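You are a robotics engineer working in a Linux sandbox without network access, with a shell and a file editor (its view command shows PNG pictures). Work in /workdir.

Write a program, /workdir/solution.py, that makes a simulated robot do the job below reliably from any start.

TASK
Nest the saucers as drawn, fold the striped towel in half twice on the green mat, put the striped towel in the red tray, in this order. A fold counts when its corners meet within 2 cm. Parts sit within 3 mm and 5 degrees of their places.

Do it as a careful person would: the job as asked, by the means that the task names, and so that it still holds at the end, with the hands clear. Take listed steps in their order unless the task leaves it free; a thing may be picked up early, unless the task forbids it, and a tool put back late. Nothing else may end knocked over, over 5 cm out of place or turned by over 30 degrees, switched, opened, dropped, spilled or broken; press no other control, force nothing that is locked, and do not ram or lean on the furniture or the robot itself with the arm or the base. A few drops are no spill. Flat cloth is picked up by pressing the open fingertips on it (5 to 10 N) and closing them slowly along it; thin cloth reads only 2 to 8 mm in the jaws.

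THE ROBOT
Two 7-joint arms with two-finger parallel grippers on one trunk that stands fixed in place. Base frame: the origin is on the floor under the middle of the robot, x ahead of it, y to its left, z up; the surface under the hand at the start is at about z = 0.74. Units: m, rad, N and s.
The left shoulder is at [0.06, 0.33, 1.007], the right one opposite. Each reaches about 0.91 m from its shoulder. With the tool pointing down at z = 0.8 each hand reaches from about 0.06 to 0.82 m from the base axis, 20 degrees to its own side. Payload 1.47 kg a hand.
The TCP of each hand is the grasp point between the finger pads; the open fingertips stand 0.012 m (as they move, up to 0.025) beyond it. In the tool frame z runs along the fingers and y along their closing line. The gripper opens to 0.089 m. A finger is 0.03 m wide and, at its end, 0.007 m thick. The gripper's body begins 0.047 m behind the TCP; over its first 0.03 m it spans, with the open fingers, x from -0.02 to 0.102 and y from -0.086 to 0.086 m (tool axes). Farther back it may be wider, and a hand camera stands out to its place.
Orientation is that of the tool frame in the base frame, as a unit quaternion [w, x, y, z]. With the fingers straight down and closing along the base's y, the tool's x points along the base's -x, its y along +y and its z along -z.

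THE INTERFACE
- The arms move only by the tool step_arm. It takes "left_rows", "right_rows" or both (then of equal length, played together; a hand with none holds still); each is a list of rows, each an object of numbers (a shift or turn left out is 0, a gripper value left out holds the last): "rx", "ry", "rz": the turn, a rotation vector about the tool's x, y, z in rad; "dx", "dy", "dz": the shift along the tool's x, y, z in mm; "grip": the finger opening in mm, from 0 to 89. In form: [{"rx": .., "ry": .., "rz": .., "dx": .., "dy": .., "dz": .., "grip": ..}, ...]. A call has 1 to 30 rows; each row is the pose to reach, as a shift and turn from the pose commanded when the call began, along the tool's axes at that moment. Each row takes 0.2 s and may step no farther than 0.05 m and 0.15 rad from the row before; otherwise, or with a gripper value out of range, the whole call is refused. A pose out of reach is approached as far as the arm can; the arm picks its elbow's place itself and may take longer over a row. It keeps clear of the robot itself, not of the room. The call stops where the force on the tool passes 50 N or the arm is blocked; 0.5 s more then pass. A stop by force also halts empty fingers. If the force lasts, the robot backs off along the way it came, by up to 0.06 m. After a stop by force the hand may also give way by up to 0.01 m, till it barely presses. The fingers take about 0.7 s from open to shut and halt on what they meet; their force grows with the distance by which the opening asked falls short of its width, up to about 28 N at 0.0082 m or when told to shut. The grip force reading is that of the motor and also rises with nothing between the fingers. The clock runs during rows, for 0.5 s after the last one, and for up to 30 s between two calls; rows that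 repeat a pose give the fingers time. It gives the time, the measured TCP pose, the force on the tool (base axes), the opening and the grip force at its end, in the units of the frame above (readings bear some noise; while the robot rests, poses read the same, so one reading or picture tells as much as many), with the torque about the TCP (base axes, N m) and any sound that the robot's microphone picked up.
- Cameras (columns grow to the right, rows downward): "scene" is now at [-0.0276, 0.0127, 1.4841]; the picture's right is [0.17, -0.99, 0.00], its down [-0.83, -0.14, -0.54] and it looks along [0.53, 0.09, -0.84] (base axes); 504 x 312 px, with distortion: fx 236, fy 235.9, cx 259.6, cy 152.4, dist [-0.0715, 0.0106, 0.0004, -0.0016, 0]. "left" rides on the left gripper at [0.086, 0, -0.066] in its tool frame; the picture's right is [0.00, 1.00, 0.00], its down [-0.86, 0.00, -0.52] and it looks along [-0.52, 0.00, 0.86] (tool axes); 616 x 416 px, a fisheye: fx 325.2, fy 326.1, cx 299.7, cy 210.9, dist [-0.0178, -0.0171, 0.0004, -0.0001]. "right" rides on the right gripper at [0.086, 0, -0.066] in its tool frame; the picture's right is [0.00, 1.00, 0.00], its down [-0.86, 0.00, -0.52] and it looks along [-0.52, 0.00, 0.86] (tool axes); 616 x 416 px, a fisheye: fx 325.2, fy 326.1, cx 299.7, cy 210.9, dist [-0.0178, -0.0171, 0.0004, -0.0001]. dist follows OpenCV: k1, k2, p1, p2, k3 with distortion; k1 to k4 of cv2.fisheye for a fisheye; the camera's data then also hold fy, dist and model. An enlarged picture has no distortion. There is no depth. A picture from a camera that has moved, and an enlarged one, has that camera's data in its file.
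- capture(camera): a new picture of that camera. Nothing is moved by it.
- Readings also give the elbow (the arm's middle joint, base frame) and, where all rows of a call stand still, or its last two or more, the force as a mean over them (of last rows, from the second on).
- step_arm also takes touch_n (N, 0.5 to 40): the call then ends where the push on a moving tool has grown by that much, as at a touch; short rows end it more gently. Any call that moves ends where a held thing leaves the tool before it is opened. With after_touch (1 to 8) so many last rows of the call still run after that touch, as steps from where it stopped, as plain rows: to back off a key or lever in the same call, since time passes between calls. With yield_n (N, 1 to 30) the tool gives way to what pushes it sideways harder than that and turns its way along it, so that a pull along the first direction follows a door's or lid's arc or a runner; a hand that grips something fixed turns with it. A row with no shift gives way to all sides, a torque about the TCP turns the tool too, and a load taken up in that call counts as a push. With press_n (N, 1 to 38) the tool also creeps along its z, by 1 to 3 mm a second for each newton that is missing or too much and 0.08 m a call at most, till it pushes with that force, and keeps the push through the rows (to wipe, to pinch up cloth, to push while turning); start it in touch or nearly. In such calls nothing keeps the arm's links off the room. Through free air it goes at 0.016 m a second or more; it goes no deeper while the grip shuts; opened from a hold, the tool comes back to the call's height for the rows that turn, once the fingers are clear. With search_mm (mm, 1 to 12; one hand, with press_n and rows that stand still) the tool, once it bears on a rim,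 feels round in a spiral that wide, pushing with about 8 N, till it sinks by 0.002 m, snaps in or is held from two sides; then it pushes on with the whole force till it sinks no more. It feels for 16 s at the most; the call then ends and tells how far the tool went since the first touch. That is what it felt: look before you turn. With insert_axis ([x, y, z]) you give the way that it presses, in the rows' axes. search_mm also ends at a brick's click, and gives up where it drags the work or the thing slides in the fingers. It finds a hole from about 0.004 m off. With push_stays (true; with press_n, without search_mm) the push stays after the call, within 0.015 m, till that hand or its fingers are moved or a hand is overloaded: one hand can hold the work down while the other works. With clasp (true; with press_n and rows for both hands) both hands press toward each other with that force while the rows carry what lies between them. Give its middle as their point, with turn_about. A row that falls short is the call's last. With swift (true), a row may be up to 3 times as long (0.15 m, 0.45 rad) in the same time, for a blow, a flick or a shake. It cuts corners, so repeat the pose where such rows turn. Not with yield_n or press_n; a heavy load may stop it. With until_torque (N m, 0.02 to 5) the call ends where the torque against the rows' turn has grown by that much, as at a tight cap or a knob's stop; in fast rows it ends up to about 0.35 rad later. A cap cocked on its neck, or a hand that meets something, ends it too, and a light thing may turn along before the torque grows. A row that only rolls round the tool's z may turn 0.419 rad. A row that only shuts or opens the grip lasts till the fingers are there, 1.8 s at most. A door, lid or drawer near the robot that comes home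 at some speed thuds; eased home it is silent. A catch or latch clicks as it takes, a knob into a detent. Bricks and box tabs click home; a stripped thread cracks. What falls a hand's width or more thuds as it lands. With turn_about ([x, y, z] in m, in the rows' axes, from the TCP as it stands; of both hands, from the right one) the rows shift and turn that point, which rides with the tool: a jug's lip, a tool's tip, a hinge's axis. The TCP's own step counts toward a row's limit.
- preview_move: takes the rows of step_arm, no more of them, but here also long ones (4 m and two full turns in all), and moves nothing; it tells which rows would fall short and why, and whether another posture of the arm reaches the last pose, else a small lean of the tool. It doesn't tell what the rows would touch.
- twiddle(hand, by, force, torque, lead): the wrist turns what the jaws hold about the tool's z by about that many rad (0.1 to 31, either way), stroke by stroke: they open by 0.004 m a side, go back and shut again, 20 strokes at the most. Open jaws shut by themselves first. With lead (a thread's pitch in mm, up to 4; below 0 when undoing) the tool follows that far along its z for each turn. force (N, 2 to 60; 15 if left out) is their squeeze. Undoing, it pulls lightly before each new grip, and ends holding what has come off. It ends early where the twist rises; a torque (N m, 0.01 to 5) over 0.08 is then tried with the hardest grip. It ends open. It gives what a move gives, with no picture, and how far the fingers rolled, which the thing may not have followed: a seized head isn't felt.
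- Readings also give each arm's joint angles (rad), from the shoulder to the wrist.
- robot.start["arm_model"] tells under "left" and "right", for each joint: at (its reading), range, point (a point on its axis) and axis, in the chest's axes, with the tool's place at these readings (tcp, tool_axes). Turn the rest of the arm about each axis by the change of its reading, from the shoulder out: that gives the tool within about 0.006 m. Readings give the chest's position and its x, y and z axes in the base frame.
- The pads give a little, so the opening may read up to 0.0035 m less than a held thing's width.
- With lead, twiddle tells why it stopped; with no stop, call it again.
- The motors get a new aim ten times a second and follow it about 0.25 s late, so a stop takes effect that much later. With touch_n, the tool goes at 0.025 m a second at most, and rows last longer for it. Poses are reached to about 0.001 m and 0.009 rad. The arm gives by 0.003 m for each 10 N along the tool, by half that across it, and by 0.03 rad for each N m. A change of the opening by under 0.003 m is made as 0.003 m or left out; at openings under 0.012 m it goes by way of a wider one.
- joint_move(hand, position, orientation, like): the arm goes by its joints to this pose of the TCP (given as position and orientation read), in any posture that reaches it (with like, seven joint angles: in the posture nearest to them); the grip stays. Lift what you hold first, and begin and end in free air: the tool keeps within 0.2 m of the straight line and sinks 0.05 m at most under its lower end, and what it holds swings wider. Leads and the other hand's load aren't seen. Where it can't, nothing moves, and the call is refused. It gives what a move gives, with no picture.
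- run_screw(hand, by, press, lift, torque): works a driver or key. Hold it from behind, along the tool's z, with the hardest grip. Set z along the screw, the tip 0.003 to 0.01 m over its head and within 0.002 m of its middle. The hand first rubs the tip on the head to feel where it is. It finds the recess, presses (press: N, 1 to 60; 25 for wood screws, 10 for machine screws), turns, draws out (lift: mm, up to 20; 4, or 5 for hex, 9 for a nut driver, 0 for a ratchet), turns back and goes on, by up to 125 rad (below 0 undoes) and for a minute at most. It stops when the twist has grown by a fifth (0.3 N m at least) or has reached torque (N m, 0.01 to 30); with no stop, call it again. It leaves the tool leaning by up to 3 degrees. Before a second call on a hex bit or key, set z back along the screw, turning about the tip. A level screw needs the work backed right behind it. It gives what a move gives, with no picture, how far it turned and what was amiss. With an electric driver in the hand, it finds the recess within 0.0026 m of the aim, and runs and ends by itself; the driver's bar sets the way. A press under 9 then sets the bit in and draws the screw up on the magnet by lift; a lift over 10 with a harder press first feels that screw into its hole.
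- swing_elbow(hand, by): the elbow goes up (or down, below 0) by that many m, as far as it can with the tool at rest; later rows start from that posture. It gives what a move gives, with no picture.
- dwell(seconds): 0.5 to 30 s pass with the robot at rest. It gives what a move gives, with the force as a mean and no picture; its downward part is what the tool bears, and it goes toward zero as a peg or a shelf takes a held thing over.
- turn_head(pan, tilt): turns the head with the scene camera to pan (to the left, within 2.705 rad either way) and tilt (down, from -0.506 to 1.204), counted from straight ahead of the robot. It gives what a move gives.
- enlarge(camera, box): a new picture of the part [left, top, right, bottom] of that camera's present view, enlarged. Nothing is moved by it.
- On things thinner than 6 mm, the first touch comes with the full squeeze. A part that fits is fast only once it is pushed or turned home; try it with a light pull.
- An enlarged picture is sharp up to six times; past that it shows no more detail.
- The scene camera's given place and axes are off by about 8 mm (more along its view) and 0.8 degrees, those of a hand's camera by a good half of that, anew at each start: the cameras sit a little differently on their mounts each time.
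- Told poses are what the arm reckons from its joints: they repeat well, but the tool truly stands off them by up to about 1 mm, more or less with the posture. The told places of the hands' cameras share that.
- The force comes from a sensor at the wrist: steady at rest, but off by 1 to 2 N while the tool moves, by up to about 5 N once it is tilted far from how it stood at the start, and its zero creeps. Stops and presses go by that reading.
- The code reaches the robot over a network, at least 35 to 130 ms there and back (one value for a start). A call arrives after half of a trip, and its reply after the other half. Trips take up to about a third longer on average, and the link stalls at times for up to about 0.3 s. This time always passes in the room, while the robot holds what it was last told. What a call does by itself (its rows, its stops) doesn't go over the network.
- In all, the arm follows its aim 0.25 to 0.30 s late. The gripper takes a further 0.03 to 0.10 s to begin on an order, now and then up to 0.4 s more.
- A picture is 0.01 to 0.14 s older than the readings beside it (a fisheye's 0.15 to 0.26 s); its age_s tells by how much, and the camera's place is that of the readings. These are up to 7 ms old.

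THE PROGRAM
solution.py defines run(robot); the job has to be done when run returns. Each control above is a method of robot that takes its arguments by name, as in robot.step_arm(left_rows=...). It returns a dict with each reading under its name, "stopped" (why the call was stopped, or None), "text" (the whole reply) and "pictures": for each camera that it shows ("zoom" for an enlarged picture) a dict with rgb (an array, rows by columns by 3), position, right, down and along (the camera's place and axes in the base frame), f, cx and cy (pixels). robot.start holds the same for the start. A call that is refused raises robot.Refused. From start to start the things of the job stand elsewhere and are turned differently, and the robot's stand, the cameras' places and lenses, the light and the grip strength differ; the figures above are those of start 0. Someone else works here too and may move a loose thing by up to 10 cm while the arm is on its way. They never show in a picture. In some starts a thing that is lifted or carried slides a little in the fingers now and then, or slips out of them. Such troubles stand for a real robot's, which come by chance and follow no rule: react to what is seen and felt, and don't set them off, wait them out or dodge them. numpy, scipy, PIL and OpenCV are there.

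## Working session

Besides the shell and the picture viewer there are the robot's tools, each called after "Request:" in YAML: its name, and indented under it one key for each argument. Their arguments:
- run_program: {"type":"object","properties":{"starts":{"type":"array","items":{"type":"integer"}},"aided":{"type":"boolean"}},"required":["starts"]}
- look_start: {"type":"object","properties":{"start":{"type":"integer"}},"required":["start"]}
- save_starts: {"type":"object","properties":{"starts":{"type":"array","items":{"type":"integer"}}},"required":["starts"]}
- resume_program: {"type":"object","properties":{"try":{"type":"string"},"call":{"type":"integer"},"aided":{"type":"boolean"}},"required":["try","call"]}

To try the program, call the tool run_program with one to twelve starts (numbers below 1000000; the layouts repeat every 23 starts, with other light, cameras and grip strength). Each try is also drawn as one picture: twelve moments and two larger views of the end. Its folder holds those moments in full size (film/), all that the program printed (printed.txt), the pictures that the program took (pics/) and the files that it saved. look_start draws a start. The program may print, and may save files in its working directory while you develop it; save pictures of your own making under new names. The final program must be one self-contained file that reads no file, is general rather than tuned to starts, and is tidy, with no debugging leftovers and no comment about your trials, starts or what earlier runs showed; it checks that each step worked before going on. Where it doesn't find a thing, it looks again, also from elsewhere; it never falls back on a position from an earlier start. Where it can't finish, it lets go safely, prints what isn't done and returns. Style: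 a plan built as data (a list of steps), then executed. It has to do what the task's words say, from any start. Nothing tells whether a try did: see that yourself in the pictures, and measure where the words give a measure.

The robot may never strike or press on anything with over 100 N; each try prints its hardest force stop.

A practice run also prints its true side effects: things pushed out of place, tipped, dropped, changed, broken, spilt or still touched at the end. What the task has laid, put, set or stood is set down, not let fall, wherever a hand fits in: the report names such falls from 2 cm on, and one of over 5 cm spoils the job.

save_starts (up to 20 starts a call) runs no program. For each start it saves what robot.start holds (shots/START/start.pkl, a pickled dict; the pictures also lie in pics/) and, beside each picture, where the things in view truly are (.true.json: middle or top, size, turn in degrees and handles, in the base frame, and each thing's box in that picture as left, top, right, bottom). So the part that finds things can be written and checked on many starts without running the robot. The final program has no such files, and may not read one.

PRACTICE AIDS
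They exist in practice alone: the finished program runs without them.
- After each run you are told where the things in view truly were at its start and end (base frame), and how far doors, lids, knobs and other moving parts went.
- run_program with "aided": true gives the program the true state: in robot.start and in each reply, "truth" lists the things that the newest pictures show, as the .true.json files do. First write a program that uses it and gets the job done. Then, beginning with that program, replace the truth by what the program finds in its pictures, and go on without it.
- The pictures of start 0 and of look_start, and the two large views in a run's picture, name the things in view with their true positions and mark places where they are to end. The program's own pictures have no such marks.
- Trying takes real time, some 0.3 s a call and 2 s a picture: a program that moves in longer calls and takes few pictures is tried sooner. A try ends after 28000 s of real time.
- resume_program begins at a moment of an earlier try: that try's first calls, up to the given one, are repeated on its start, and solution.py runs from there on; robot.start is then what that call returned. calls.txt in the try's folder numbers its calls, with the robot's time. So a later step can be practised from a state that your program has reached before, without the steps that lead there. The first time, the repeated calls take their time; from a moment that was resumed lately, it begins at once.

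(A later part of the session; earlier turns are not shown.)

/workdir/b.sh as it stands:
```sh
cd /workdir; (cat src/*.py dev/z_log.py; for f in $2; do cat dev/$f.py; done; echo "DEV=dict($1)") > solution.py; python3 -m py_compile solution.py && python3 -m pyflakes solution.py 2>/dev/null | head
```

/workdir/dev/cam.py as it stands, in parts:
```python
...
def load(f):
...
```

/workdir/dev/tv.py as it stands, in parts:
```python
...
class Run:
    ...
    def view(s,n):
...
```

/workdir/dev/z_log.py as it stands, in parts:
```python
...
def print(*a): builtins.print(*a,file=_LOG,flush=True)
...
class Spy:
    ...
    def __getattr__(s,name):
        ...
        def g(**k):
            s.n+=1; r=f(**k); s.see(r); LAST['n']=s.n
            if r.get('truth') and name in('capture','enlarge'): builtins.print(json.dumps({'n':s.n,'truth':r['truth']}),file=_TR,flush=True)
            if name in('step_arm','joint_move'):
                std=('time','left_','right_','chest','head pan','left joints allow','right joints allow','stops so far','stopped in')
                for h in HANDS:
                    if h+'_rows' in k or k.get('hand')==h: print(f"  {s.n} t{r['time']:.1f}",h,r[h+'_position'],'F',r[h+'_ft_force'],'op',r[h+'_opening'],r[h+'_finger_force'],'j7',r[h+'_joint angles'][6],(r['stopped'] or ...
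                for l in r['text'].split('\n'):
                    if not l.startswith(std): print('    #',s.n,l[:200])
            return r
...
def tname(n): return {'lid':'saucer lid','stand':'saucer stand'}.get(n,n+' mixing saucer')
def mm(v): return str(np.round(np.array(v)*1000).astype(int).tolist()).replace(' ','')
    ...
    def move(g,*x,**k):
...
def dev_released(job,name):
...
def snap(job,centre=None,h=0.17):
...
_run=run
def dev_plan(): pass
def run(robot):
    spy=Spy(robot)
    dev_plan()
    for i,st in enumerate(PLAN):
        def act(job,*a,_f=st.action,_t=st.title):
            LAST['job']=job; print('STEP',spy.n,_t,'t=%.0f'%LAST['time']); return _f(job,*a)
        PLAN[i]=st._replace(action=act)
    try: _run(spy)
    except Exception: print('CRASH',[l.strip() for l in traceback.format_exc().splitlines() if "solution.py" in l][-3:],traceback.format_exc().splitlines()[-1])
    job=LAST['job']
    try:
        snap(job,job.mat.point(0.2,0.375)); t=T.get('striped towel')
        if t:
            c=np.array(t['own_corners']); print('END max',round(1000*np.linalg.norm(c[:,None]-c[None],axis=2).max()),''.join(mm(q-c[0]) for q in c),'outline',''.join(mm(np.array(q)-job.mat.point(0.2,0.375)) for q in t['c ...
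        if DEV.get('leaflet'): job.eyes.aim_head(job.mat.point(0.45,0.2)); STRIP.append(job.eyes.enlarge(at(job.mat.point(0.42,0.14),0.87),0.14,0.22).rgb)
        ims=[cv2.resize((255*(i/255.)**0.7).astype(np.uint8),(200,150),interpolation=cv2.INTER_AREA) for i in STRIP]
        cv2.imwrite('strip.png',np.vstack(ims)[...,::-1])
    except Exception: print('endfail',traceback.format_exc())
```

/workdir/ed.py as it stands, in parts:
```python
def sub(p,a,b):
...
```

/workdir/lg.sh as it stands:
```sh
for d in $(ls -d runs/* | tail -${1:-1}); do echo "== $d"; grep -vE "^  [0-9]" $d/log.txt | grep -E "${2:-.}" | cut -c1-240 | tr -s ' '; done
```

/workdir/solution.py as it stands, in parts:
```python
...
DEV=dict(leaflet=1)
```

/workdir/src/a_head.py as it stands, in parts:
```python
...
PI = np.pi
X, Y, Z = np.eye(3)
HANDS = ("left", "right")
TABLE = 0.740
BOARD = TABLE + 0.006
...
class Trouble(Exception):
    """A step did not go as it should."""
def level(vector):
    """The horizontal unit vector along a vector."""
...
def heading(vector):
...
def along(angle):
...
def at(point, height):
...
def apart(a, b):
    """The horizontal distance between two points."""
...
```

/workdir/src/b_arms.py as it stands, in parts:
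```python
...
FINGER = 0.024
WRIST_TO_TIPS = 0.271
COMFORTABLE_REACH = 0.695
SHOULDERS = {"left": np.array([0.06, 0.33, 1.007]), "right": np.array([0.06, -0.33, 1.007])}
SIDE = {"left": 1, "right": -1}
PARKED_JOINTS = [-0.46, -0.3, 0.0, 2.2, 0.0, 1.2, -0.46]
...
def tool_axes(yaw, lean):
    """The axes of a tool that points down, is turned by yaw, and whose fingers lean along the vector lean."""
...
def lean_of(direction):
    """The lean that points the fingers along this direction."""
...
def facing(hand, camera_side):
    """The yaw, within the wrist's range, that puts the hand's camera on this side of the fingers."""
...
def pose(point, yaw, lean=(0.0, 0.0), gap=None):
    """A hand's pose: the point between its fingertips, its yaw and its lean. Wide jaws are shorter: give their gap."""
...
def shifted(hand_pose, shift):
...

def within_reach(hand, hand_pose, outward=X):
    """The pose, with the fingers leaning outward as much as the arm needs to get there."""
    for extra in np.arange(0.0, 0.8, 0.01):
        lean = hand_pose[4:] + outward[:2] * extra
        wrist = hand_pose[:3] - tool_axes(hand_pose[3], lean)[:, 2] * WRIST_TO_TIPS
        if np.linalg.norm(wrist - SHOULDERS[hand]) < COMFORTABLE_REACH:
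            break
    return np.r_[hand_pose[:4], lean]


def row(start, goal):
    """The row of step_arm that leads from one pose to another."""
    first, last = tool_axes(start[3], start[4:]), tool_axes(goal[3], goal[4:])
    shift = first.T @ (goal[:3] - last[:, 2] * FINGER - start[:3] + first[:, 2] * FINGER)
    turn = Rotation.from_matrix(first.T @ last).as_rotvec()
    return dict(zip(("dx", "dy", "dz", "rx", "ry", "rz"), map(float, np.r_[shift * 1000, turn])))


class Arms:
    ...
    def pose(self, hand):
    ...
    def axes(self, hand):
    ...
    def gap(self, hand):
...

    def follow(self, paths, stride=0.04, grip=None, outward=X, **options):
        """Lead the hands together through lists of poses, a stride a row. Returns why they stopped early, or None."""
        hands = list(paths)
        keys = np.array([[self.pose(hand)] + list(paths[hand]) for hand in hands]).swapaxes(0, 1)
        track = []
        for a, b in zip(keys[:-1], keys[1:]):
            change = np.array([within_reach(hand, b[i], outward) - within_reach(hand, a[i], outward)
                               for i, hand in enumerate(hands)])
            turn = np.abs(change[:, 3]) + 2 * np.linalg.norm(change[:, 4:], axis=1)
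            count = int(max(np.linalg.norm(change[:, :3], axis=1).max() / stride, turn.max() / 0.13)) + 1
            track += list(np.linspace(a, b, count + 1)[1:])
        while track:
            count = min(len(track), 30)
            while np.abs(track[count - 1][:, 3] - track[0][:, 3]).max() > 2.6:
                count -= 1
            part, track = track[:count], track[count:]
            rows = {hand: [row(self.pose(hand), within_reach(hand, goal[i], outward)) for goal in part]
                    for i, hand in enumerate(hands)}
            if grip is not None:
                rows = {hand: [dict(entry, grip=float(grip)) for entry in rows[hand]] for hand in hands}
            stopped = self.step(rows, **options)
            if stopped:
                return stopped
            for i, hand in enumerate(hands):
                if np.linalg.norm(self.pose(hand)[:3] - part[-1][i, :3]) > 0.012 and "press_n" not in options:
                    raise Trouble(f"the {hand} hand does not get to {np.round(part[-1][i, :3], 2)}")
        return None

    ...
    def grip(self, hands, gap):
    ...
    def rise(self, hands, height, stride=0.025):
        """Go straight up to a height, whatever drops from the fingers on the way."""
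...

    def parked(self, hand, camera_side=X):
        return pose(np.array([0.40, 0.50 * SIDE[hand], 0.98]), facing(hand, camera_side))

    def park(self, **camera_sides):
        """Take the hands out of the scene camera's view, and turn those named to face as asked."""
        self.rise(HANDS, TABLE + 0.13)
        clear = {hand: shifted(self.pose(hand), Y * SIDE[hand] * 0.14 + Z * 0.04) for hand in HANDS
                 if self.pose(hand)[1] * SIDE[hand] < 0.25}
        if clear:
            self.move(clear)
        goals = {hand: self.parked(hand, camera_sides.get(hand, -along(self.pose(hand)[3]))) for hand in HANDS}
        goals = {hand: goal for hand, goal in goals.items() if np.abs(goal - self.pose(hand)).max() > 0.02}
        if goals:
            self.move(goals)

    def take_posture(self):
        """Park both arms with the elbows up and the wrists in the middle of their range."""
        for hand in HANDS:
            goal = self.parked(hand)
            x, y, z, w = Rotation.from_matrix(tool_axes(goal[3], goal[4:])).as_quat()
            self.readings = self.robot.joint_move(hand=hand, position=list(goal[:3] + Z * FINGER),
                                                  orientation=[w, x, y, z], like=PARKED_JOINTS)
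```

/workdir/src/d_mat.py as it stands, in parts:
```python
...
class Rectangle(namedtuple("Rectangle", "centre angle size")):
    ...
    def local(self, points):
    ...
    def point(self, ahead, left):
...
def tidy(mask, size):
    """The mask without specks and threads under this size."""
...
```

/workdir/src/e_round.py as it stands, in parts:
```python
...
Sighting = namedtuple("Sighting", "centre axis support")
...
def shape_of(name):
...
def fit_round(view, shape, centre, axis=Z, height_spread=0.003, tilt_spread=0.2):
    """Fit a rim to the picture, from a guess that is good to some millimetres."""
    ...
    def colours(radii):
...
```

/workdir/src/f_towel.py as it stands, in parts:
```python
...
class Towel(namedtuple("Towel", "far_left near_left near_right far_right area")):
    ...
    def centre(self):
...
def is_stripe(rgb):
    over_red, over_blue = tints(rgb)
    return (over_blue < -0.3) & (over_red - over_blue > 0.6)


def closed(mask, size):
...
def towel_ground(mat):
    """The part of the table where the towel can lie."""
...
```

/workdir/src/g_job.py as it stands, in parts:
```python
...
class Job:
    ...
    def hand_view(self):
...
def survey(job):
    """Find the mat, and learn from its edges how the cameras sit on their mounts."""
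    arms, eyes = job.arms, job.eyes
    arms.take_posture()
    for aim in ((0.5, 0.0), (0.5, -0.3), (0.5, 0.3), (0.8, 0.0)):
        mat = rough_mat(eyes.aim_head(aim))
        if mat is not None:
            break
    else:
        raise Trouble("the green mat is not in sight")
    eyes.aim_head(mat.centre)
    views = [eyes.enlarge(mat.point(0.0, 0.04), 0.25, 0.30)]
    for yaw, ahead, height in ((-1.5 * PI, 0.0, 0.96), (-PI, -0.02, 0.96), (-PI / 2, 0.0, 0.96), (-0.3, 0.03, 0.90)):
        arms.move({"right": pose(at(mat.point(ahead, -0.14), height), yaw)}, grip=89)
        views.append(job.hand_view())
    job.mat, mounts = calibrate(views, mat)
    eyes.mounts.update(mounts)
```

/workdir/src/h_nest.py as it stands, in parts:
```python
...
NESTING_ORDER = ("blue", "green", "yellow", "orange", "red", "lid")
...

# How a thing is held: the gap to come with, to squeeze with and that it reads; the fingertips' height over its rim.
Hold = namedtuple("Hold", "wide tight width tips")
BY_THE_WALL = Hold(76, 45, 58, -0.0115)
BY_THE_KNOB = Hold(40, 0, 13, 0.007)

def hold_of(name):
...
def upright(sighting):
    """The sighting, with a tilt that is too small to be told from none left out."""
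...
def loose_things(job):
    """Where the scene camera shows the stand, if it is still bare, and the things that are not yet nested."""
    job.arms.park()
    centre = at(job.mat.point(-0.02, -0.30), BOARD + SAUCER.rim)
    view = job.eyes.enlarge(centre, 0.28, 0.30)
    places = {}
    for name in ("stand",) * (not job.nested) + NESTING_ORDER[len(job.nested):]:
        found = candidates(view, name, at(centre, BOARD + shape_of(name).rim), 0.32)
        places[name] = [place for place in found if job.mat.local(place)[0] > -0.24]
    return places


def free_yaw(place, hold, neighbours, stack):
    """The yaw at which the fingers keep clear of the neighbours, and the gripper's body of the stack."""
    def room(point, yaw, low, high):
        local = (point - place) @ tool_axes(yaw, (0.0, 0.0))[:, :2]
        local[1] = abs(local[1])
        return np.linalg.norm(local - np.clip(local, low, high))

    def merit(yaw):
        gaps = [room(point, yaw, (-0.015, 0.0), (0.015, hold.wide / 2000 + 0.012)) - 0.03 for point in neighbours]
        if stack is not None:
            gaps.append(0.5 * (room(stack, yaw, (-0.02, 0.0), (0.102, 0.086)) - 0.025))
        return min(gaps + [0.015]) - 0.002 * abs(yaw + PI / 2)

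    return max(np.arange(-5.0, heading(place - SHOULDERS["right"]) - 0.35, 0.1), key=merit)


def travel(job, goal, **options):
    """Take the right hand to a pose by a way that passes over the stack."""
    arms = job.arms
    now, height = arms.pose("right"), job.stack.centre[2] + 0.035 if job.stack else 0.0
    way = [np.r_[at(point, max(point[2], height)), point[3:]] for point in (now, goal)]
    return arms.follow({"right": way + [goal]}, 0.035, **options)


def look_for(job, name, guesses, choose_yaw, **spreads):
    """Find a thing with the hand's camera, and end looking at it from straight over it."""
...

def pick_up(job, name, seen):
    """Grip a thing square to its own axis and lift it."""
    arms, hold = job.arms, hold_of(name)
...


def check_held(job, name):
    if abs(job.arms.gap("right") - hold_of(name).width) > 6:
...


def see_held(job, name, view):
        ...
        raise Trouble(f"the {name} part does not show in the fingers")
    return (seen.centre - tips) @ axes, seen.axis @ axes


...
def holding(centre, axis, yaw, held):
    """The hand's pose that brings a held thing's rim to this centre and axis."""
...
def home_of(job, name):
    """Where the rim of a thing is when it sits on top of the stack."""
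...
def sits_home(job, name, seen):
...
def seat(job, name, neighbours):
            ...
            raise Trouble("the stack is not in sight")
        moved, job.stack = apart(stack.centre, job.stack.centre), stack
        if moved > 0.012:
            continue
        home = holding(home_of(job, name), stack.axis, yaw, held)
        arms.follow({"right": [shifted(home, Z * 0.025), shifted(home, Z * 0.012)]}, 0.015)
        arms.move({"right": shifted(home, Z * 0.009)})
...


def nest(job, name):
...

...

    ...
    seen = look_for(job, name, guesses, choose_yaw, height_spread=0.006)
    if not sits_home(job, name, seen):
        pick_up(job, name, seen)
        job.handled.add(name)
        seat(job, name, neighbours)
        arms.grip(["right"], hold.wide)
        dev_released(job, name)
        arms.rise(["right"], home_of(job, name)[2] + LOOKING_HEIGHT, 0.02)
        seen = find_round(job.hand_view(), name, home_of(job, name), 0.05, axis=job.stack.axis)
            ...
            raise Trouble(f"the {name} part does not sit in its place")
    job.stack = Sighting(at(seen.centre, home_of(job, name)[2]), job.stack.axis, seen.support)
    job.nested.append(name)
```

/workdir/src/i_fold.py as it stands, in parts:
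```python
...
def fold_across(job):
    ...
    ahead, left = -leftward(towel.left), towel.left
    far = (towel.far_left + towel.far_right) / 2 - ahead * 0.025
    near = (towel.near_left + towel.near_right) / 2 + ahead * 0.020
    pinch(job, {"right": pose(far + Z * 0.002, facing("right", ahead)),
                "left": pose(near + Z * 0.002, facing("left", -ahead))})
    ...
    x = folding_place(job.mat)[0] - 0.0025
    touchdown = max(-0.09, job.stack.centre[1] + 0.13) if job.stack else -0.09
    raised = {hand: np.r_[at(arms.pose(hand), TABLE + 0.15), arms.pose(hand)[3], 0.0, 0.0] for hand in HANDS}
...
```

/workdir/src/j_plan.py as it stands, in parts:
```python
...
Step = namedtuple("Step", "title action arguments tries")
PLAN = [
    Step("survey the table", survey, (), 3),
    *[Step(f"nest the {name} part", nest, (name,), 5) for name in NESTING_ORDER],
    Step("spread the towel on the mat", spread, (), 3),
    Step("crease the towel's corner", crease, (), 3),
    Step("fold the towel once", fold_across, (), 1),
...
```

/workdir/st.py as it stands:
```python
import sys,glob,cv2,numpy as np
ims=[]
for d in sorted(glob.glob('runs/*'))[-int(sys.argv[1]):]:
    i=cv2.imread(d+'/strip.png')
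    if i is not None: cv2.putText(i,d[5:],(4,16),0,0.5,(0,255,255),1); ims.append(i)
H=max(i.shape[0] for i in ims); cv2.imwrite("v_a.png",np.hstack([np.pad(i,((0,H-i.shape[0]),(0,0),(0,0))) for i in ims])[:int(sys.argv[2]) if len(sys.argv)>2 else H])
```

View /workdir/v_a.png

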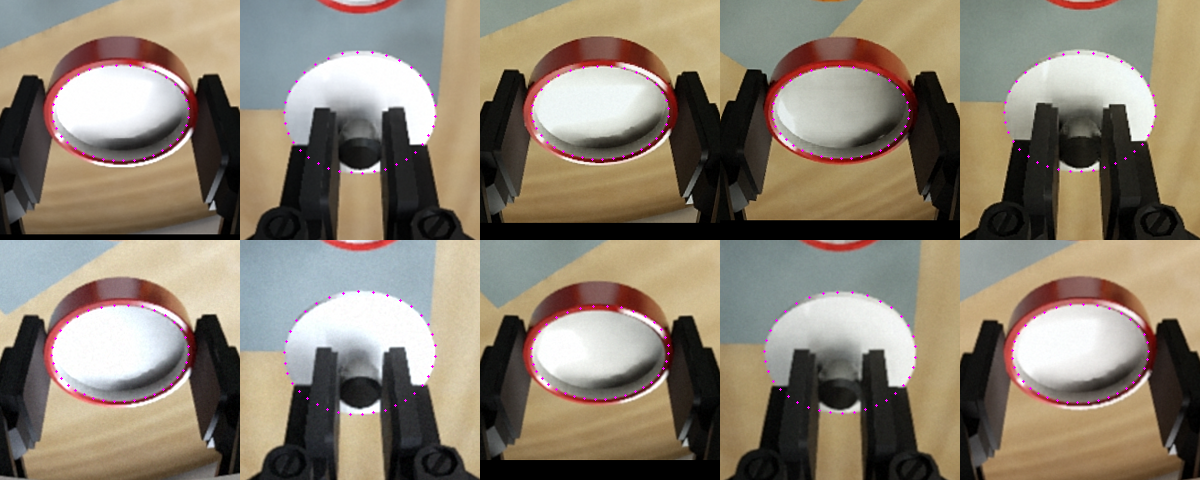

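```bash
cd /workdir && grep -B9 -A7 "not between" runs/089_start5/log.txt | cut -c1-140 | grep -vE "^  .*t[0-9.]+ left"; grep -B3 "lid NONE" runs/089_start4/log.txt | cut -c1-120; grep -E "^W" runs/089_start[3456]/log.txt | cut -c16-200 | awk '!s[$3 $4 $5 $6]++' | cut -c1-175; cat > /tmp/t6.py <<'E'
exec(open('/workdir/dev/tv.py').read())
r=Run('runs/089_start6'); n=sorted(r.pic)[-4]; print(r.pic[n]); v=r.view(n); P=towel_ground(r.mat)
rgb=cv2.GaussianBlur(v.colours(P),(5,5),0.8); s=tidy(is_stripe(rgb),3)>0; c=closed(s,41)
cv2.imwrite('v_a.png',np.hstack([rgb[...,::-1],np.dstack([s*255,c*255,c*0])]).astype(np.uint8)[::-1,::-1])
E
python3 /tmp/t6.py
```

```text
  44 t58.1 right [0.5552, -0.3576, 0.8569] F [-0.1, -0.1, 0.0] op 0.076 0.0 j7 -1.74 
R 46 blue sup 0.97 tilt 1.1/0 err [0.8 0.9 0.9]
STEP 46 nest the green part t=59
  47 t60.3 right [0.5554, -0.3577, 0.8947] F [-0.1, -0.1, -0.1] op 0.0764 0.0 j7 -1.698 
  48 t62.1 right [0.3998, -0.5009, 1.0028] F [-0.1, -0.2, -0.2] op 0.0764 0.0 j7 -1.745 
  50 t65.2 right [0.4432, -0.3958, 0.8483] F [0.0, -0.2, 0.2] op 0.0764 0.1 j7 -2.597 
R 52 green sup 1.00 tilt 1.0/0 err [0.2 0.7 0.2]
  53 t67.6 right [0.446, -0.3983, 0.8043] F [0.0, -0.1, 0.2] op 0.0764 0.1 j7 -2.789 
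  54 t69.4 right [0.4458, -0.3975, 0.7736] F [-0.1, -0.3, 0.0] op 0.0764 0.1 j7 -2.974 
nest the green part: the green part is not between the fingers
  57 t72.4 right [0.4454, -0.3978, 0.8948] F [-0.2, 0.0, 0.1] op 0.076 0.1 j7 -2.515 
  58 t73.9 right [0.4004, -0.4994, 1.0038] F [-0.1, 0.0, -0.2] op 0.0764 0.0 j7 -2.635 
STEP 58 nest the green part t=74
  60 t76.7 right [0.3884, -0.3546, 0.8472] F [-0.1, -0.2, 0.0] op 0.0764 0.1 j7 -1.784 
R 62 green sup 0.96 tilt 0.8/0 err [0.7 1.2 1.2]
  63 t79.1 right [0.3926, -0.3547, 0.8049] F [0.1, -0.1, 0.1] op 0.0764 0.0 j7 -1.859 
  64 t80.9 right [0.3929, -0.3535, 0.7755] F [0.1, -0.3, 0.0] op 0.076 0.1 j7 -1.967 
  143 t172.3 right [0.3997, -0.5001, 1.0043] F [-0.4, 0.0, -0.2] op 0.076 0.0 j7 -2.861 
  145 t177.8 right [0.5809, -0.4542, 0.9055] F [-0.3, -0.2, 0.0] op 0.0401 0.0 j7 -0.356 
  146 t179.6 right [0.6167, -0.4451, 0.8432] F [-0.1, -0.3, 0.2] op 0.0401 0.1 j7 0.103 
R 148 lid NONE
/log.txt:W 205 seen [-11,505][-261,411][-191,50][100,133] true [-17,534,-19][-243,455,-68][-190,49,2][98,133,4] F418 N415 max515
/log.txt:W 216 seen [105,190][-175,189][-181,-232][122,-232] true [103,191,1][-175,186,1][-176,-236,2][122,-231,4] F422 N422 max512
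/log.txt:W 228 seen [105,190][-151,187][-182,-232][120,-232] true [103,191,1][-151,183,2][-179,-232,2][121,-231,4] F422 N416 max508
/log.txt:W 171 seen [98,432][-196,414][-230,106][73,78] true [111,493,25][-178,519,-17][-227,107,2][71,79,4] F416 N415 max514
/log.txt:W 181 seen [177,240][-125,238][-125,-187][177,-185] true [176,238,1][-121,236,1][-121,-186,2][176,-183,4] F421 N422 max518
/log.txt:W 182 seen [178,241][-125,238][-125,-187][178,-186] true [176,238,1][-121,236,1][-121,-186,2][176,-183,4] F421 N422 max518
/log.txt:W 194 seen [178,241][-103,233][-126,-186][177,-185] true [176,238,1][-99,231,1][-122,-184,2][176,-183,4] F421 N416 max517
/log.txt:W 210 seen [172,241][-133,237][-122,23][177,30] true [176,31,1][-123,34,4][-120,25,5][170,30,6] F8 N10 max299
/log.txt:W 211 seen [173,241][-133,237][-122,23][176,30] true [176,31,1][-123,34,4][-120,25,5][170,30,6] F8 N10 max299
/log.txt:W lifted [(2.5, 27.5), (2.5, 28.0)]
/log.txt:W  up [-2,-8,9][-2,-18,13]
/log.txt:W 227 seen [197,237][40,238][30,21][180,32] true [172,32,1][166,41,6][180,35,1][166,31,3] F6 N16 max16
/log.txt:W 228 seen [197,237][40,238][30,20][180,32] true [172,32,1][166,41,6][180,35,1][166,31,3] F6 N16 max16
/log.txt:W 183 seen [105,425][-222,381][-255,121][-24,38] true [114,430,5][-153,525,-26][-252,145,-67][-25,40,4] F414 N395 max503
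/log.txt:W 194 seen [164,244][-139,235][-124,-189][175,-179] true [163,243,1][-135,236,1][-122,-187,2][172,-177,4] F420 N423 max516
/log.txt:W 195 seen [164,244][-139,235][-124,-188][175,-179] true [163,243,1][-135,236,1][-122,-187,2][172,-177,4] F420 N423 max516
/log.txt:W 207 seen [164,244][-117,234][-126,-186][174,-179] true [163,243,1][-115,232,1][-125,-184,2][171,-178,4] F421 N416 max515
/log.txt:W 223 seen [176,187][-130,188][-124,-25][170,-21] true [173,-17,1][-127,-10,5][-121,-23,1][160,-24,6] F16 N15 max300
/log.txt:W 224 seen [176,187][-129,188][-124,-25][170,-21] true [173,-17,1][-127,-10,5][-121,-23,1][160,-24,6] F16 N15 max300
/log.txt:W lifted [(2.4, 25.5), (2.4, 26.2)]
/log.txt:W  up [-2,-4,11][-2,-20,12]
/log.txt:W 240 seen [197,185][44,189][37,-27][176,-22] true [170,-17,1][174,-10,4][173,-20,4][159,-23,4] F13 N10 max20
/log.txt:W 172 seen [45,497][-239,385][-261,180][7,160] true [57,508,-76][-241,506,-108][-247,196,-56][6,162,4] F359 N314 max438
/log.txt:W 183 seen [136,204][-162,185][-127,-231][167,-216] true [137,205,1][-160,184,1][-122,-235,2][166,-215,4] F421 N421 max515
/log.txt:W 196 seen [136,204][-140,185][-129,-231][167,-216] true [137,205,1][-140,182,2][-125,-233,2][166,-215,4] F421 N415 max510
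/log.txt:W 212 seen [167,89][-137,90][-124,-123][169,-119] true [169,-117,1][-128,-114,6][-122,-121,6][164,-119,6] F7 N9 max297
/log.txt:W lifted [(2.8, 27.6), (2.4, 27.4)]
/log.txt:W  up [-1,-6,6][0,-14,4]
runs/089_start6/pics/266_zoom.png
```

View /workdir/v_a.png

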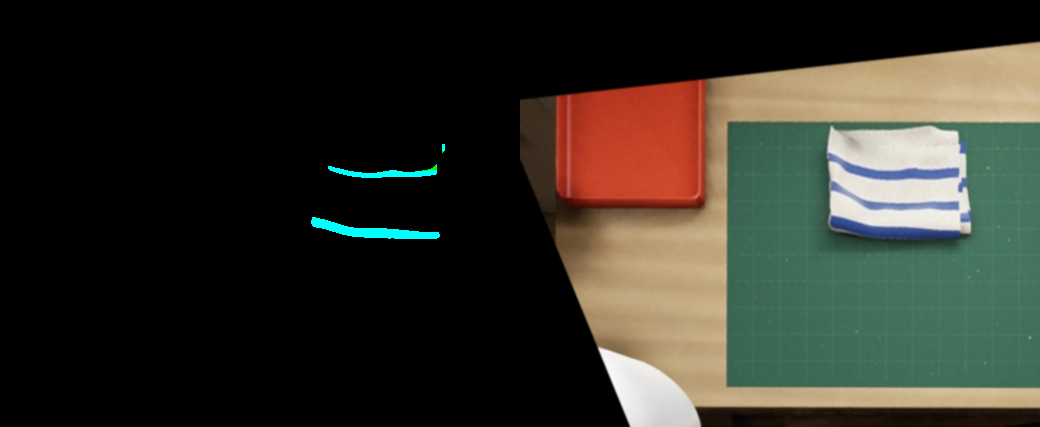

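```bash
cd /workdir && grep -h "NOTE plough" runs/0[5-8]*/log.txt | grep -oE "\(0\.[0-9]+, [0-9.]+\)" | tr -d '(),' | awk '{g=int($1*10000+0.5); f=($2>20)?"hi":($2>8?"mid":"lo"); c[g" "f]++} END{for(k in c) print k,c[k]}' | sort -n | tr '\n' ';'; echo; python3 - <<'E'
import json,numpy as np
for k in range(23):
    T=json.load(open(f'/workdir/shots/{k}/pics/000_scene.true.json')); T=T if isinstance(T,list) else T['things']; T={t['name']:t for t in T}; m=T['green mat']['top']
    y=max(t['centre'][1] for n,t in T.items() if 'saucer' in n and 'board' not in n)
    print(k,m[:2],round(y-m[1],2),end=' | ')
E
python3 st.py 4
```

```text
0 hi 1;0 mid 1;23 hi 3;24 hi 9;25 hi 1;27 hi 3;27 lo 1;28 hi 2;29 hi 3;29 lo 1;32 hi 8;32 lo 3;32 mid 1;36 hi 2;36 lo 6;36 mid 3;39 lo 1;40 lo 2;48 lo 2;53 mid 1;83 hi 1;84 hi 1;88 hi 1;105 hi 1;108 hi 1;
0 [0.475, 0.05] -0.24 | 1 [0.425, 0.05] -0.26 | 2 [0.475, 0.1] -0.26 | 3 [0.475, 0.1] -0.3 | 4 [0.425, -0.1] -0.16 | 5 [0.425, -0.05] -0.16 | 6 [0.425, 0.05] -0.31 | 7 [0.475, 0.0] -0.12 | 8 [0.525, 0.0] -0.24 | 9 [0.475, -0.1] -0.28 | 10 [0.475, 0.05] -0.23 | 11 [0.425, 0.1] -0.25 | 12 [0.475, -0.1] -0.24 | 13 [0.425, -0.1] -0.26 | 14 [0.425, -0.05] -0.28 | 15 [0.425, 0.05] -0.2 | 16 [0.475, -0.1] -0.26 | 17 [0.425, 0.0] -0.24 | 18 [0.575, 0.1] -0.24 | 19 [0.525, 0.05] -0.25 | 20 [0.575, 0.05] -0.15 | 21 [0.575, -0.1] -0.24 | 22 [0.525, -0.1] -0.25 | 
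```

View /workdir/v_a.png

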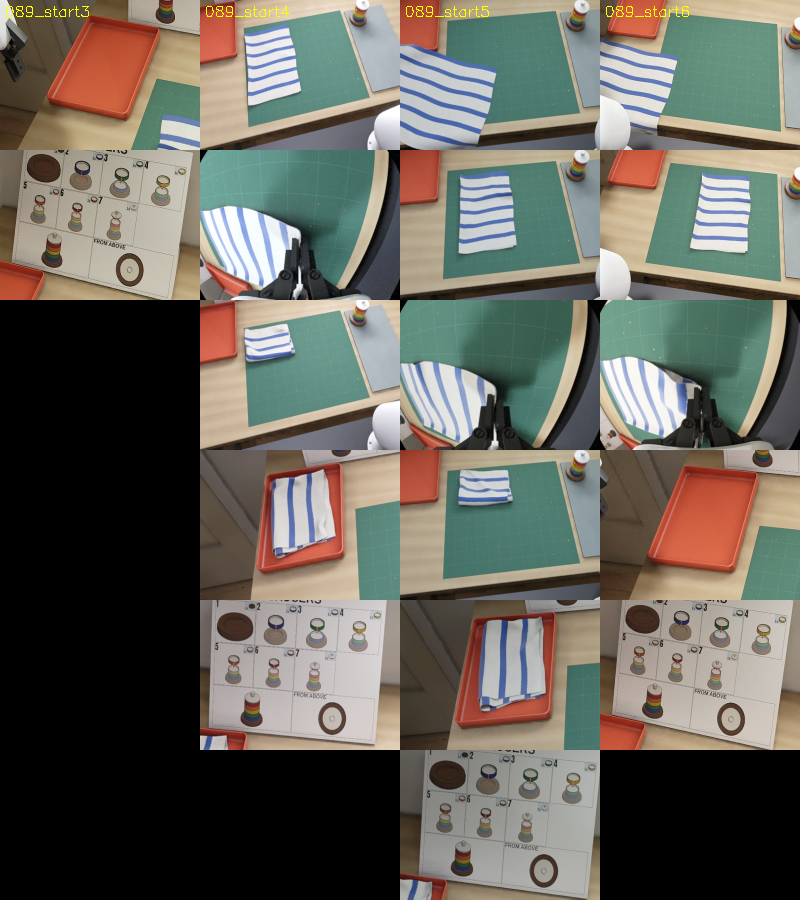

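```bash
cd /workdir && grep -B8 "meet the other" runs/089_start3/log.txt | cut -c1-110; grep -E "^  (19[7-9]|200) " runs/088_start0/log.txt | cut -c1-110; cat > dev/p1.py <<'E'
def probe(job):
    a=job.arms; a.take_posture()
    def line(x,y,h,lean,k):
        R=within_reach('right',pose(np.array([x+0.1275,y,TABLE+h]),facing('right',X),(0,-lean)))
        return {'right':R,'left':pose(np.array([x-0.1275,y,TABLE+h]),facing('left',-X),(k,-lean))}
    def pv(seq):
        rows={h+'_rows':[row(a.pose(h),within_reach(h,s[h])) for s in seq] for h in HANDS}
        t=a.robot.preview_move(**rows)['text']; m=re.search(r'rows? (\d+)',t); return m[1] if m and 'short' in t else '-',t
    import re
    a.park(left=-X,right=X)
    for x in (0.4475,0.4775,0.5275):
        a.move(line(x,0.0,0.222,0,0)); print('P x',x,a.readings['left_joint angles'],a.readings['right_joint angles'])
        for k in (0,0.15,0.3):
            o=[]
            for lean in (0,0.15,0.3):
                r,t=pv([line(x,y,0.222,lean,k) for y in np.arange(0,-0.2,-0.01)]); o.append('hang l%.2f %s'%(lean,r if r=='-' else -10*(int(r)-1)))
            for lean in (0.15,0.3):
                r,t=pv([line(x,0.05,0.1,lean,k)]+[line(x,y,0.008,lean,k) for y in np.arange(0.05,0.25,0.01)]); o.append('lay l%.2f %s'%(lean,r if r=='-' else 50+10*(int(r)-2)))
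            print('P k',k,o)
        print('P',t[:200])
def dev_plan(): PLAN[:]=[Step('probe',probe,(),1)]
E
sh b.sh "" p1
```

```text
  224 t294.3 left [0.3376, 0.2678, 0.764] F [0.5, -0.7, 3.1] op 0.0403 0.1 j7 1.593 
STEP 224 fold the towel once t=294
  225 t296.1 left [0.3372, 0.2678, 0.8938] F [-0.1, -0.2, -0.1] op 0.04 0.1 j7 1.525 
  226 t300.9 left [0.3731, 0.3964, 0.954] F [-0.2, -0.1, 0.0] op 0.04 0.0 j7 -1.073 
  227 t305.0 left [0.3995, 0.4995, 1.0047] F [-0.3, -0.2, 0.0] op 0.04 0.0 j7 -3.06 
W 228 seen [105,190][-151,187][-182,-232][120,-232] true [103,191,1][-151,183,2][-179,-232,2][121,-231,4] F422
  229 t310.7 left [0.3372, 0.1125, 0.843] F [-0.2, 0.1, -0.2] op 0.044 0.0 j7 -2.267 
  229 t310.7 right [0.5517, 0.0441, 0.8365] F [-0.3, -0.1, -0.2] op 0.044 0.1 j7 0.929 
    # 229 left hand out of reach, approached as far as the arm can: row 15 (row 15: the arm would meet the oth
  197 t291.2 left [0.3371, 0.0295, 0.7659] F [1.0, 1.8, 6.5] op 0.0024 27.5 j7 -2.63 
  197 t291.2 right [0.5826, 0.0304, 0.7663] F [0.3, -1.9, 6.8] op 0.0024 28.2 j7 0.801 
  198 t292.9 left [0.336, 0.0298, 0.8077] F [0.8, 0.2, 0.0] op 0.0024 27.8 j7 -2.47 
  198 t292.9 right [0.5816, 0.0302, 0.8053] F [0.4, -0.5, 0.2] op 0.0024 28.0 j7 0.789 
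  199 t297.4 left [0.3214, -0.09, 0.9857] F [4.2, -0.1, -0.2] op 0.0024 27.5 j7 -2.175 
  199 t297.4 right [0.5719, -0.089, 0.9862] F [-3.7, -0.2, 0.2] op 0.0024 27.6 j7 0.51 
  200 t303.3 left [0.323, 0.125, 0.7721] F [5.8, 0.5, 3.0] op 0.0024 27.6 j7 -2.78 
  200 t303.3 right [0.5694, 0.1281, 0.7706] F [-4.0, -1.4, 0.9] op 0.0024 27.5 j7 1.059 
```

Request:
run_program:
  starts: [3]

```text
start 3: the program ran to its end; ended at 22 s after 52 calls; force stops 0; side effects: none; picture: runs/090_start3/film.png
truly, at the start (base frame, m): blue mixing saucer middle [0.3, -0.351, 0.755], turned 125.0 degrees; green mixing saucer middle [0.606, -0.316, 0.755], turned -108.0 degrees; yellow mixing saucer middle [0.419, -0.207, 0.755], turned -90.0 degrees; orange mixing saucer middle [0.49, -0.197, 0.755], turned -89.0 degrees; red mixing saucer middle [0.416, -0.346, 0.755], turned -111.0 degrees; saucer lid middle [0.307, -0.236, 0.76], turned 150.0 degrees; striped towel middle [0.372, 0.39, 0.738], its own corners [[0.458, 0.635, 0.721], [0.232, 0.556, 0.672], [0.285, 0.15, 0.742], [0.573, 0.234, 0.744]], 98% lying open; green mat top [0.475, 0.1, 0.74], turned -90.0 degrees; linen tray top [0.675, 0.475, 0.744], turned -90.0 degrees; saucer board middle [0.475, -0.255, 0.743], turned -90.0 degrees; saucer stand middle [0.605, -0.207, 0.753], turned -90.0 degrees; red tray middle [0.675, 0.475, 0.752], turned -90.0 degrees
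truly, at the end (base frame, m): blue mixing saucer middle [0.3, -0.351, 0.755], turned 125.0 degrees; green mixing saucer middle [0.606, -0.316, 0.755], turned -108.0 degrees; yellow mixing saucer middle [0.419, -0.207, 0.755], turned -90.0 degrees; orange mixing saucer middle [0.49, -0.197, 0.755], turned -89.0 degrees; red mixing saucer middle [0.416, -0.346, 0.755], turned -111.0 degrees; saucer lid middle [0.307, -0.236, 0.76], turned 150.0 degrees; striped towel middle [0.372, 0.39, 0.738], its own corners [[0.458, 0.635, 0.721], [0.232, 0.556, 0.672], [0.285, 0.15, 0.742], [0.573, 0.234, 0.744]], 98% lying open; green mat top [0.475, 0.1, 0.74], turned -90.0 degrees; linen tray top [0.675, 0.475, 0.744], turned -90.0 degrees; saucer stand middle [0.605, -0.207, 0.753], turned -90.0 degrees; saucer board middle [0.475, -0.255, 0.743], turned -90.0 degrees; saucer leaflet middle [0.929, 0.265, 0.873], turned -90.0 degrees
```

```bash
cd /workdir && sh lg.sh 1 "^(P|CRASH|probe)"
```

```text
== runs/090_start3
P x 0.4475 [1.346, -0.18, -0.421, 2.161, -0.075, 1.154, -2.173] [0.225, 0.532, 0.487, 1.316, -0.244, 1.349, 0.71]
P k 0 ['hang l0.00 -', 'hang l0.15 -', 'hang l0.30 -', 'lay l0.15 240', 'lay l0.30 200']
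P k 0.15 ['hang l0.00 -', 'hang l0.15 -', 'hang l0.30 -', 'lay l0.15 -', 'lay l0.30 210']
P k 0.3 ['hang l0.00 -', 'hang l0.15 -', 'hang l0.30 -', 'lay l0.15 -', 'lay l0.30 220']
P right hand would fall short: row 19, 20, 21 (row 19: the arm would meet the other arm; short by 0.01 m and 0.122 rad; another posture of the arm reaches the last pose)
P x 0.4775 [1.321, -0.124, -0.452, 2.108, -0.063, 1.148, -2.246] [0.258, 0.646, 0.463, 1.141, -0.274, 1.41, 0.682]
P k 0 ['hang l0.00 -', 'hang l0.15 -', 'hang l0.30 -', 'lay l0.15 220', 'lay l0.30 180']
P k 0.15 ['hang l0.00 -', 'hang l0.15 -', 'hang l0.30 -', 'lay l0.15 240', 'lay l0.30 200']
P k 0.3 ['hang l0.00 -', 'hang l0.15 -', 'hang l0.30 -', 'lay l0.15 240', 'lay l0.30 200']
P right hand would fall short: row 17, 18, 19, 20, 21 (row 17: the arm would meet the other arm; short by 0.006 m and 0.07 rad; no clear posture reaches the last pose from here; it does with the tool tu
P x 0.5275 [1.271, -0.003, -0.499, 1.99, 0.0, 1.15, -2.374] [0.309, 0.752, 0.415, 0.97, -0.346, 1.395, 0.658]
P k 0 ['hang l0.00 -', 'hang l0.15 -', 'hang l0.30 -', 'lay l0.15 180', 'lay l0.30 140']
P k 0.15 ['hang l0.00 -', 'hang l0.15 -', 'hang l0.30 -', 'lay l0.15 200', 'lay l0.30 160']
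P k 0.3 ['hang l0.00 -', 'hang l0.15 -', 'hang l0.30 -', 'lay l0.15 210', 'lay l0.30 170']
P right hand would fall short: row 14, 15, 16, 17, 18, 19, 20, 21 (row 14: the arm would meet the other arm; short by 0.009 m and 0.087 rad; no clear posture reaches the last pose from here; it does wit
```

```bash
cd /workdir && python3 - <<'E'
from ed import sub
sub('src/b_arms.py','COMFORTABLE_REACH = 0.695\n','COMFORTABLE_REACH = 0.695\nSHORTEST_REACH = 0.225\n')
s=open('src/b_arms.py').read(); i=s.index('def within_reach'); j=s.index('def row(')
s=s[:i]+'''def within_reach(hand, hand_pose):
    """The pose, with the fingers leaning outward or inward as much as the arm needs to get there."""
    lean = hand_pose[4:].copy()
    for _ in range(80):
        wrist = hand_pose[:3] - tool_axes(hand_pose[3], lean)[:, 2] * WRIST_TO_TIPS - SHOULDERS[hand]
        if np.linalg.norm(wrist) > COMFORTABLE_REACH:
            lean += 0.01 * X[:2]
        elif np.hypot(wrist[0], wrist[1]) < SHORTEST_REACH:
            lean -= 0.01 * level(hand_pose[:3] - SHOULDERS[hand])[:2]
        else:
            break
    return np.r_[hand_pose[:4], lean]


'''+s[j:]
s=s.replace(', outward=X, **options',', **options').replace(', outward)',')')
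i=s.index('    def parked(')
s=s[:i]+'''    def parked(self, hand, camera_side=X):
        yaw = np.clip(facing(hand, camera_side) * SIDE[hand], 1.2, 5.0) * SIDE[hand]
        return pose(np.array([0.40, 0.50 * SIDE[hand], 0.98]), yaw)

    def park(self, **camera_sides):
        """Take the hands out of the scene camera's view, and turn those named toward facing as asked."""
        self.rise(HANDS, TABLE + 0.13)
        goals = {hand: self.parked(hand, camera_sides.get(hand, -along(self.pose(hand)[3]))) for hand in HANDS}
        clear = {hand: shifted(self.pose(hand), Y * SIDE[hand] * 0.14 + Z * 0.04) for hand in HANDS
                 if self.pose(hand)[1] * SIDE[hand] < 0.25}
        if len(clear) == 2:
            self.move(clear)
        goals = {hand: goal for hand, goal in goals.items() if np.abs(goal - self.pose(hand)).max() > 0.02}
        if goals:
            self.move(goals)
        for hand in HANDS:
            if abs(self.readings[hand + "_joint angles"][2]) > 0.3:
                self.take_posture(hand, self.pose(hand))

    def take_posture(self, hand, goal):
        """Go to a parked pose by the joints, with the elbow up and the wrist not wound round."""
        x, y, z, w = Rotation.from_matrix(tool_axes(goal[3], goal[4:])).as_quat()
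        like = PARKED_JOINTS[:6] + [PARKED_JOINTS[6] + abs(goal[3]) - PI]
        self.readings = self.robot.joint_move(hand=hand, position=list(goal[:3] + Z * FINGER),
                                              orientation=[w, x, y, z], like=like)

    def unwind(self):
        for hand in HANDS:
            self.take_posture(hand, self.parked(hand))


'''
open('src/b_arms.py','w').write(s)
sub('src/g_job.py','arms.take_posture()','arms.unwind()'); sub('src/j_plan.py','arms.take_posture()','arms.unwind()')
sub('src/g_job.py','(-PI / 2, 0.0, 0.96), (-0.3, 0.03, 0.90))','(-0.3, 0.03, 0.90), (-PI / 2, 0.0, 0.96))')
sub('src/f_towel.py','(over_blue < -0.3) & (over_red - over_blue > 0.6)','(over_blue < -0.25) & (over_red - over_blue > 0.38)')

sub('src/h_nest.py','''# How a thing is held: the gap to come with, to squeeze with and that it reads; the fingertips' height over its rim.
Hold = namedtuple("Hold", "wide tight width tips")
BY_THE_WALL = Hold(76, 45, 58, -0.0115)
BY_THE_KNOB = Hold(40, 0, 13, 0.007)''','''# How a thing is held: the gap to come with, to squeeze with and that it then reads; the fingertips' height over its
# rim; and how much nearer to the hand's camera the rim looks, since its near side shows from a slant.
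Hold = namedtuple("Hold", "wide tight width tips slant")
BY_THE_WALL = Hold(76, 45, 58, -0.0115, 0.0005)
BY_THE_KNOB = Hold(40, 0, 13, 0.007, 0.0025)''')
sub('src/h_nest.py','''        places[name] = [place for place in found if job.mat.local(place)[0] > -0.24]
    return places
''','''        places[name] = [place for place in found
                        if job.mat.local(place)[0] > -0.24 and not hidden_by_stack(job, view, place)]
    return places


def hidden_by_stack(job, view, place):
    if not job.nested:
        return False
    ray = (view.position - place) / (view.position - place)[2]
    return min(apart(place + ray * (height - place[2]), job.stack.centre)
               for height in np.linspace(BOARD + 0.02, job.stack.centre[2], 5)) < 0.03
''')
sub('src/h_nest.py','''    return max(np.arange(-5.0, heading(place - SHOULDERS["right"]) - 0.35, 0.1), key=merit)
''','''    outward = heading(place - SHOULDERS["right"])
    if apart(place, SHOULDERS["right"]) < SHORTEST_REACH + 0.04:
        return max(outward - PI + np.arange(-0.7, 0.71, 0.1), key=merit)
    return max(np.arange(-5.0, outward - 0.6, 0.1), key=merit)
''')
s=open('src/h_nest.py').read(); i=s.index('def pick_up'); j=s.index('def check_held')
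s=s[:i]+'''def square_grasp(job, name, seen):
    """The pose that grips a thing along its own axis."""
    hold = hold_of(name)
    return pose(seen.centre + seen.axis * hold.tips, job.arms.pose("right")[3], lean_of(-seen.axis), hold.width)


def pick_up(job, name, seen):
    """Grip a thing as squarely as the arm can, and lift it. Returns its rim and axis in the tool's axes."""
    arms, hold = job.arms, hold_of(name)
    grasp = within_reach("right", square_grasp(job, name, seen))
    grasp = shifted(grasp, seen.axis * 0.013 * np.linalg.norm(grasp[4:] - lean_of(-seen.axis)))
    arms.move({"right": shifted(grasp, seen.axis * 0.03)}, 0.02)
    blocked = arms.move({"right": grasp}, 0.01, touch_n=5)
    again = fit_round(job.hand_view(), shape_of(name), seen.centre, seen.axis)
    if blocked or again.support < 0.35 or apart(again.centre, seen.centre) > 0.005:
        raise Trouble(f"the {name} part is not between the fingers")
    arms.grip(["right"], hold.tight)
    if abs(arms.gap("right") - hold.width) > 5:
        raise Trouble(f"the fingers did not close on the {name} part")
    held = (seen.centre - arms.pose("right")[:3]) @ arms.axes("right"), seen.axis @ arms.axes("right")
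    arms.move({"right": shifted(arms.pose("right"), Z * 0.035)}, 0.015)
    check_held(job, name)
    return held


def bring_out(job, name, seen, neighbours):
    """Move a thing that is too near the shoulder for a square grip to a free spot on the mat."""
    arms = job.arms
    spots = [job.mat.point(ahead, left) for ahead in (-0.14, -0.07, 0.0) for left in (-0.19, -0.12)]
    spot = max(spots, key=lambda point: min([apart(point, other) for other in neighbours] + [0.09])
               + min(apart(point, SHOULDERS["right"]), 0.3) - 0.01 * apart(point, seen.centre))
    spot = at(spot, TABLE + shape_of(name).rim)
    down = holding(spot, Z, arms.pose("right")[3], pick_up(job, name, seen))
    arms.follow({"right": [shifted(down, Z * 0.045), shifted(down, Z * 0.015)]}, 0.025)
    arms.move({"right": shifted(down, -Z * 0.008)}, 0.004, touch_n=3)
    arms.grip(["right"], hold_of(name).wide)
    return spot


'''+s[j:]
open('src/h_nest.py','w').write(s)
sub('src/h_nest.py','return (seen.centre - tips) @ axes, seen.axis @ axes','return (seen.centre - tips) @ axes - X * hold.slant, upright(seen).axis @ axes')
sub('src/h_nest.py','''        moved, job.stack = apart(stack.centre, job.stack.centre), stack
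        if moved > 0.012:
            continue
        home = holding(home_of(job, name), stack.axis, yaw, held)
''','''        moved = apart(stack.centre, job.stack.centre)
        if moved > 0.003 or not job.nested:
            job.stack = stack
        if moved > 0.012:
            continue
        askew = stack.centre - job.stack.centre
        plumbing = np.clip(askew, -0.0006, 0.0006) * [1, 1, 0]
        home = holding(home_of(job, name) + askew - plumbing, job.stack.axis, yaw, held)
''')
sub('src/h_nest.py','''    if not sits_home(job, name, seen):
        pick_up(job, name, seen)
''','''    if not sits_home(job, name, seen):
        grasp = square_grasp(job, name, seen)
        if np.linalg.norm(within_reach("right", grasp) - grasp) > 0.04:
            seen = look_for(job, name, [bring_out(job, name, seen, neighbours)], choose_yaw)
        pick_up(job, name, seen)
''')
sub('src/h_nest.py','job.stack = Sighting(at(seen.centre, home_of(job, name)[2]), job.stack.axis, seen.support)','job.stack = job.stack._replace(centre=home_of(job, name))')
sub('src/h_nest.py','''        dev_released(job, name)
''','')
sub('src/h_nest.py','''    way = [np.r_[at(point, max(point[2], height)), point[3:]] for point in (now, goal)]''','''    height = max(height, TABLE + 0.055)
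    way = [np.r_[at(point, max(point[2], height)), point[3:]] for point in (now, goal)]''')
sub('src/i_fold.py','''    touchdown = max(-0.09, job.stack.centre[1] + 0.13) if job.stack else -0.09''','''    touchdown = max(min(-0.09, job.mat.centre[1] - 0.025), job.stack.centre[1] + 0.13)''')
sub('src/i_fold.py','''/ 2 - ahead * 0.025
''','''/ 2 - ahead * 0.025 - left * 0.0015
''')
sub('src/i_fold.py','''/ 2 + ahead * 0.020
''','''/ 2 + ahead * 0.020 - left * 0.004
''')
sub('dev/z_log.py',"'j7',r[h+'_joint angles'][6]","'j',[r[h+'_joint angles'][q] for q in (2,6)]")
sub('dev/z_log.py',"def dev_plan(): pass","""def _fake(job): job.stack=Sighting(at(job.mat.point(0.13,-0.307),0.834),Z,1)
def dev_plan():
    if DEV.get('only')=='towel': PLAN[1:7]=[Step('fake',_fake,(),1)]
    if DEV.get('only')=='nest': PLAN[7:]=[]""")
sub('dev/z_log.py',"        snap(job,job.mat.point(0.2,0.375)); t=T.get('striped towel')","""        if DEV.get('only')!='towel':
            snap(job,job.mat.point(0.1,-0.3)); st=T.get('saucer stand')
            if st: print('STACK',mm((np.array(st['centre'])-job.mat.point(0.13,-0.3075))[:2]),[mm(np.array(T[tname(n)]['centre'])-st['centre'])+str(T[tname(n)]['tilt']) for n in NESTING_ORDER])
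        snap(job,job.mat.point(0.2,0.375)); t=T.get('striped towel') if DEV.get('only')!='nest' else None""")
E
sh b.sh "leaflet=1,only='nest'"
```

```text
(no output)
```

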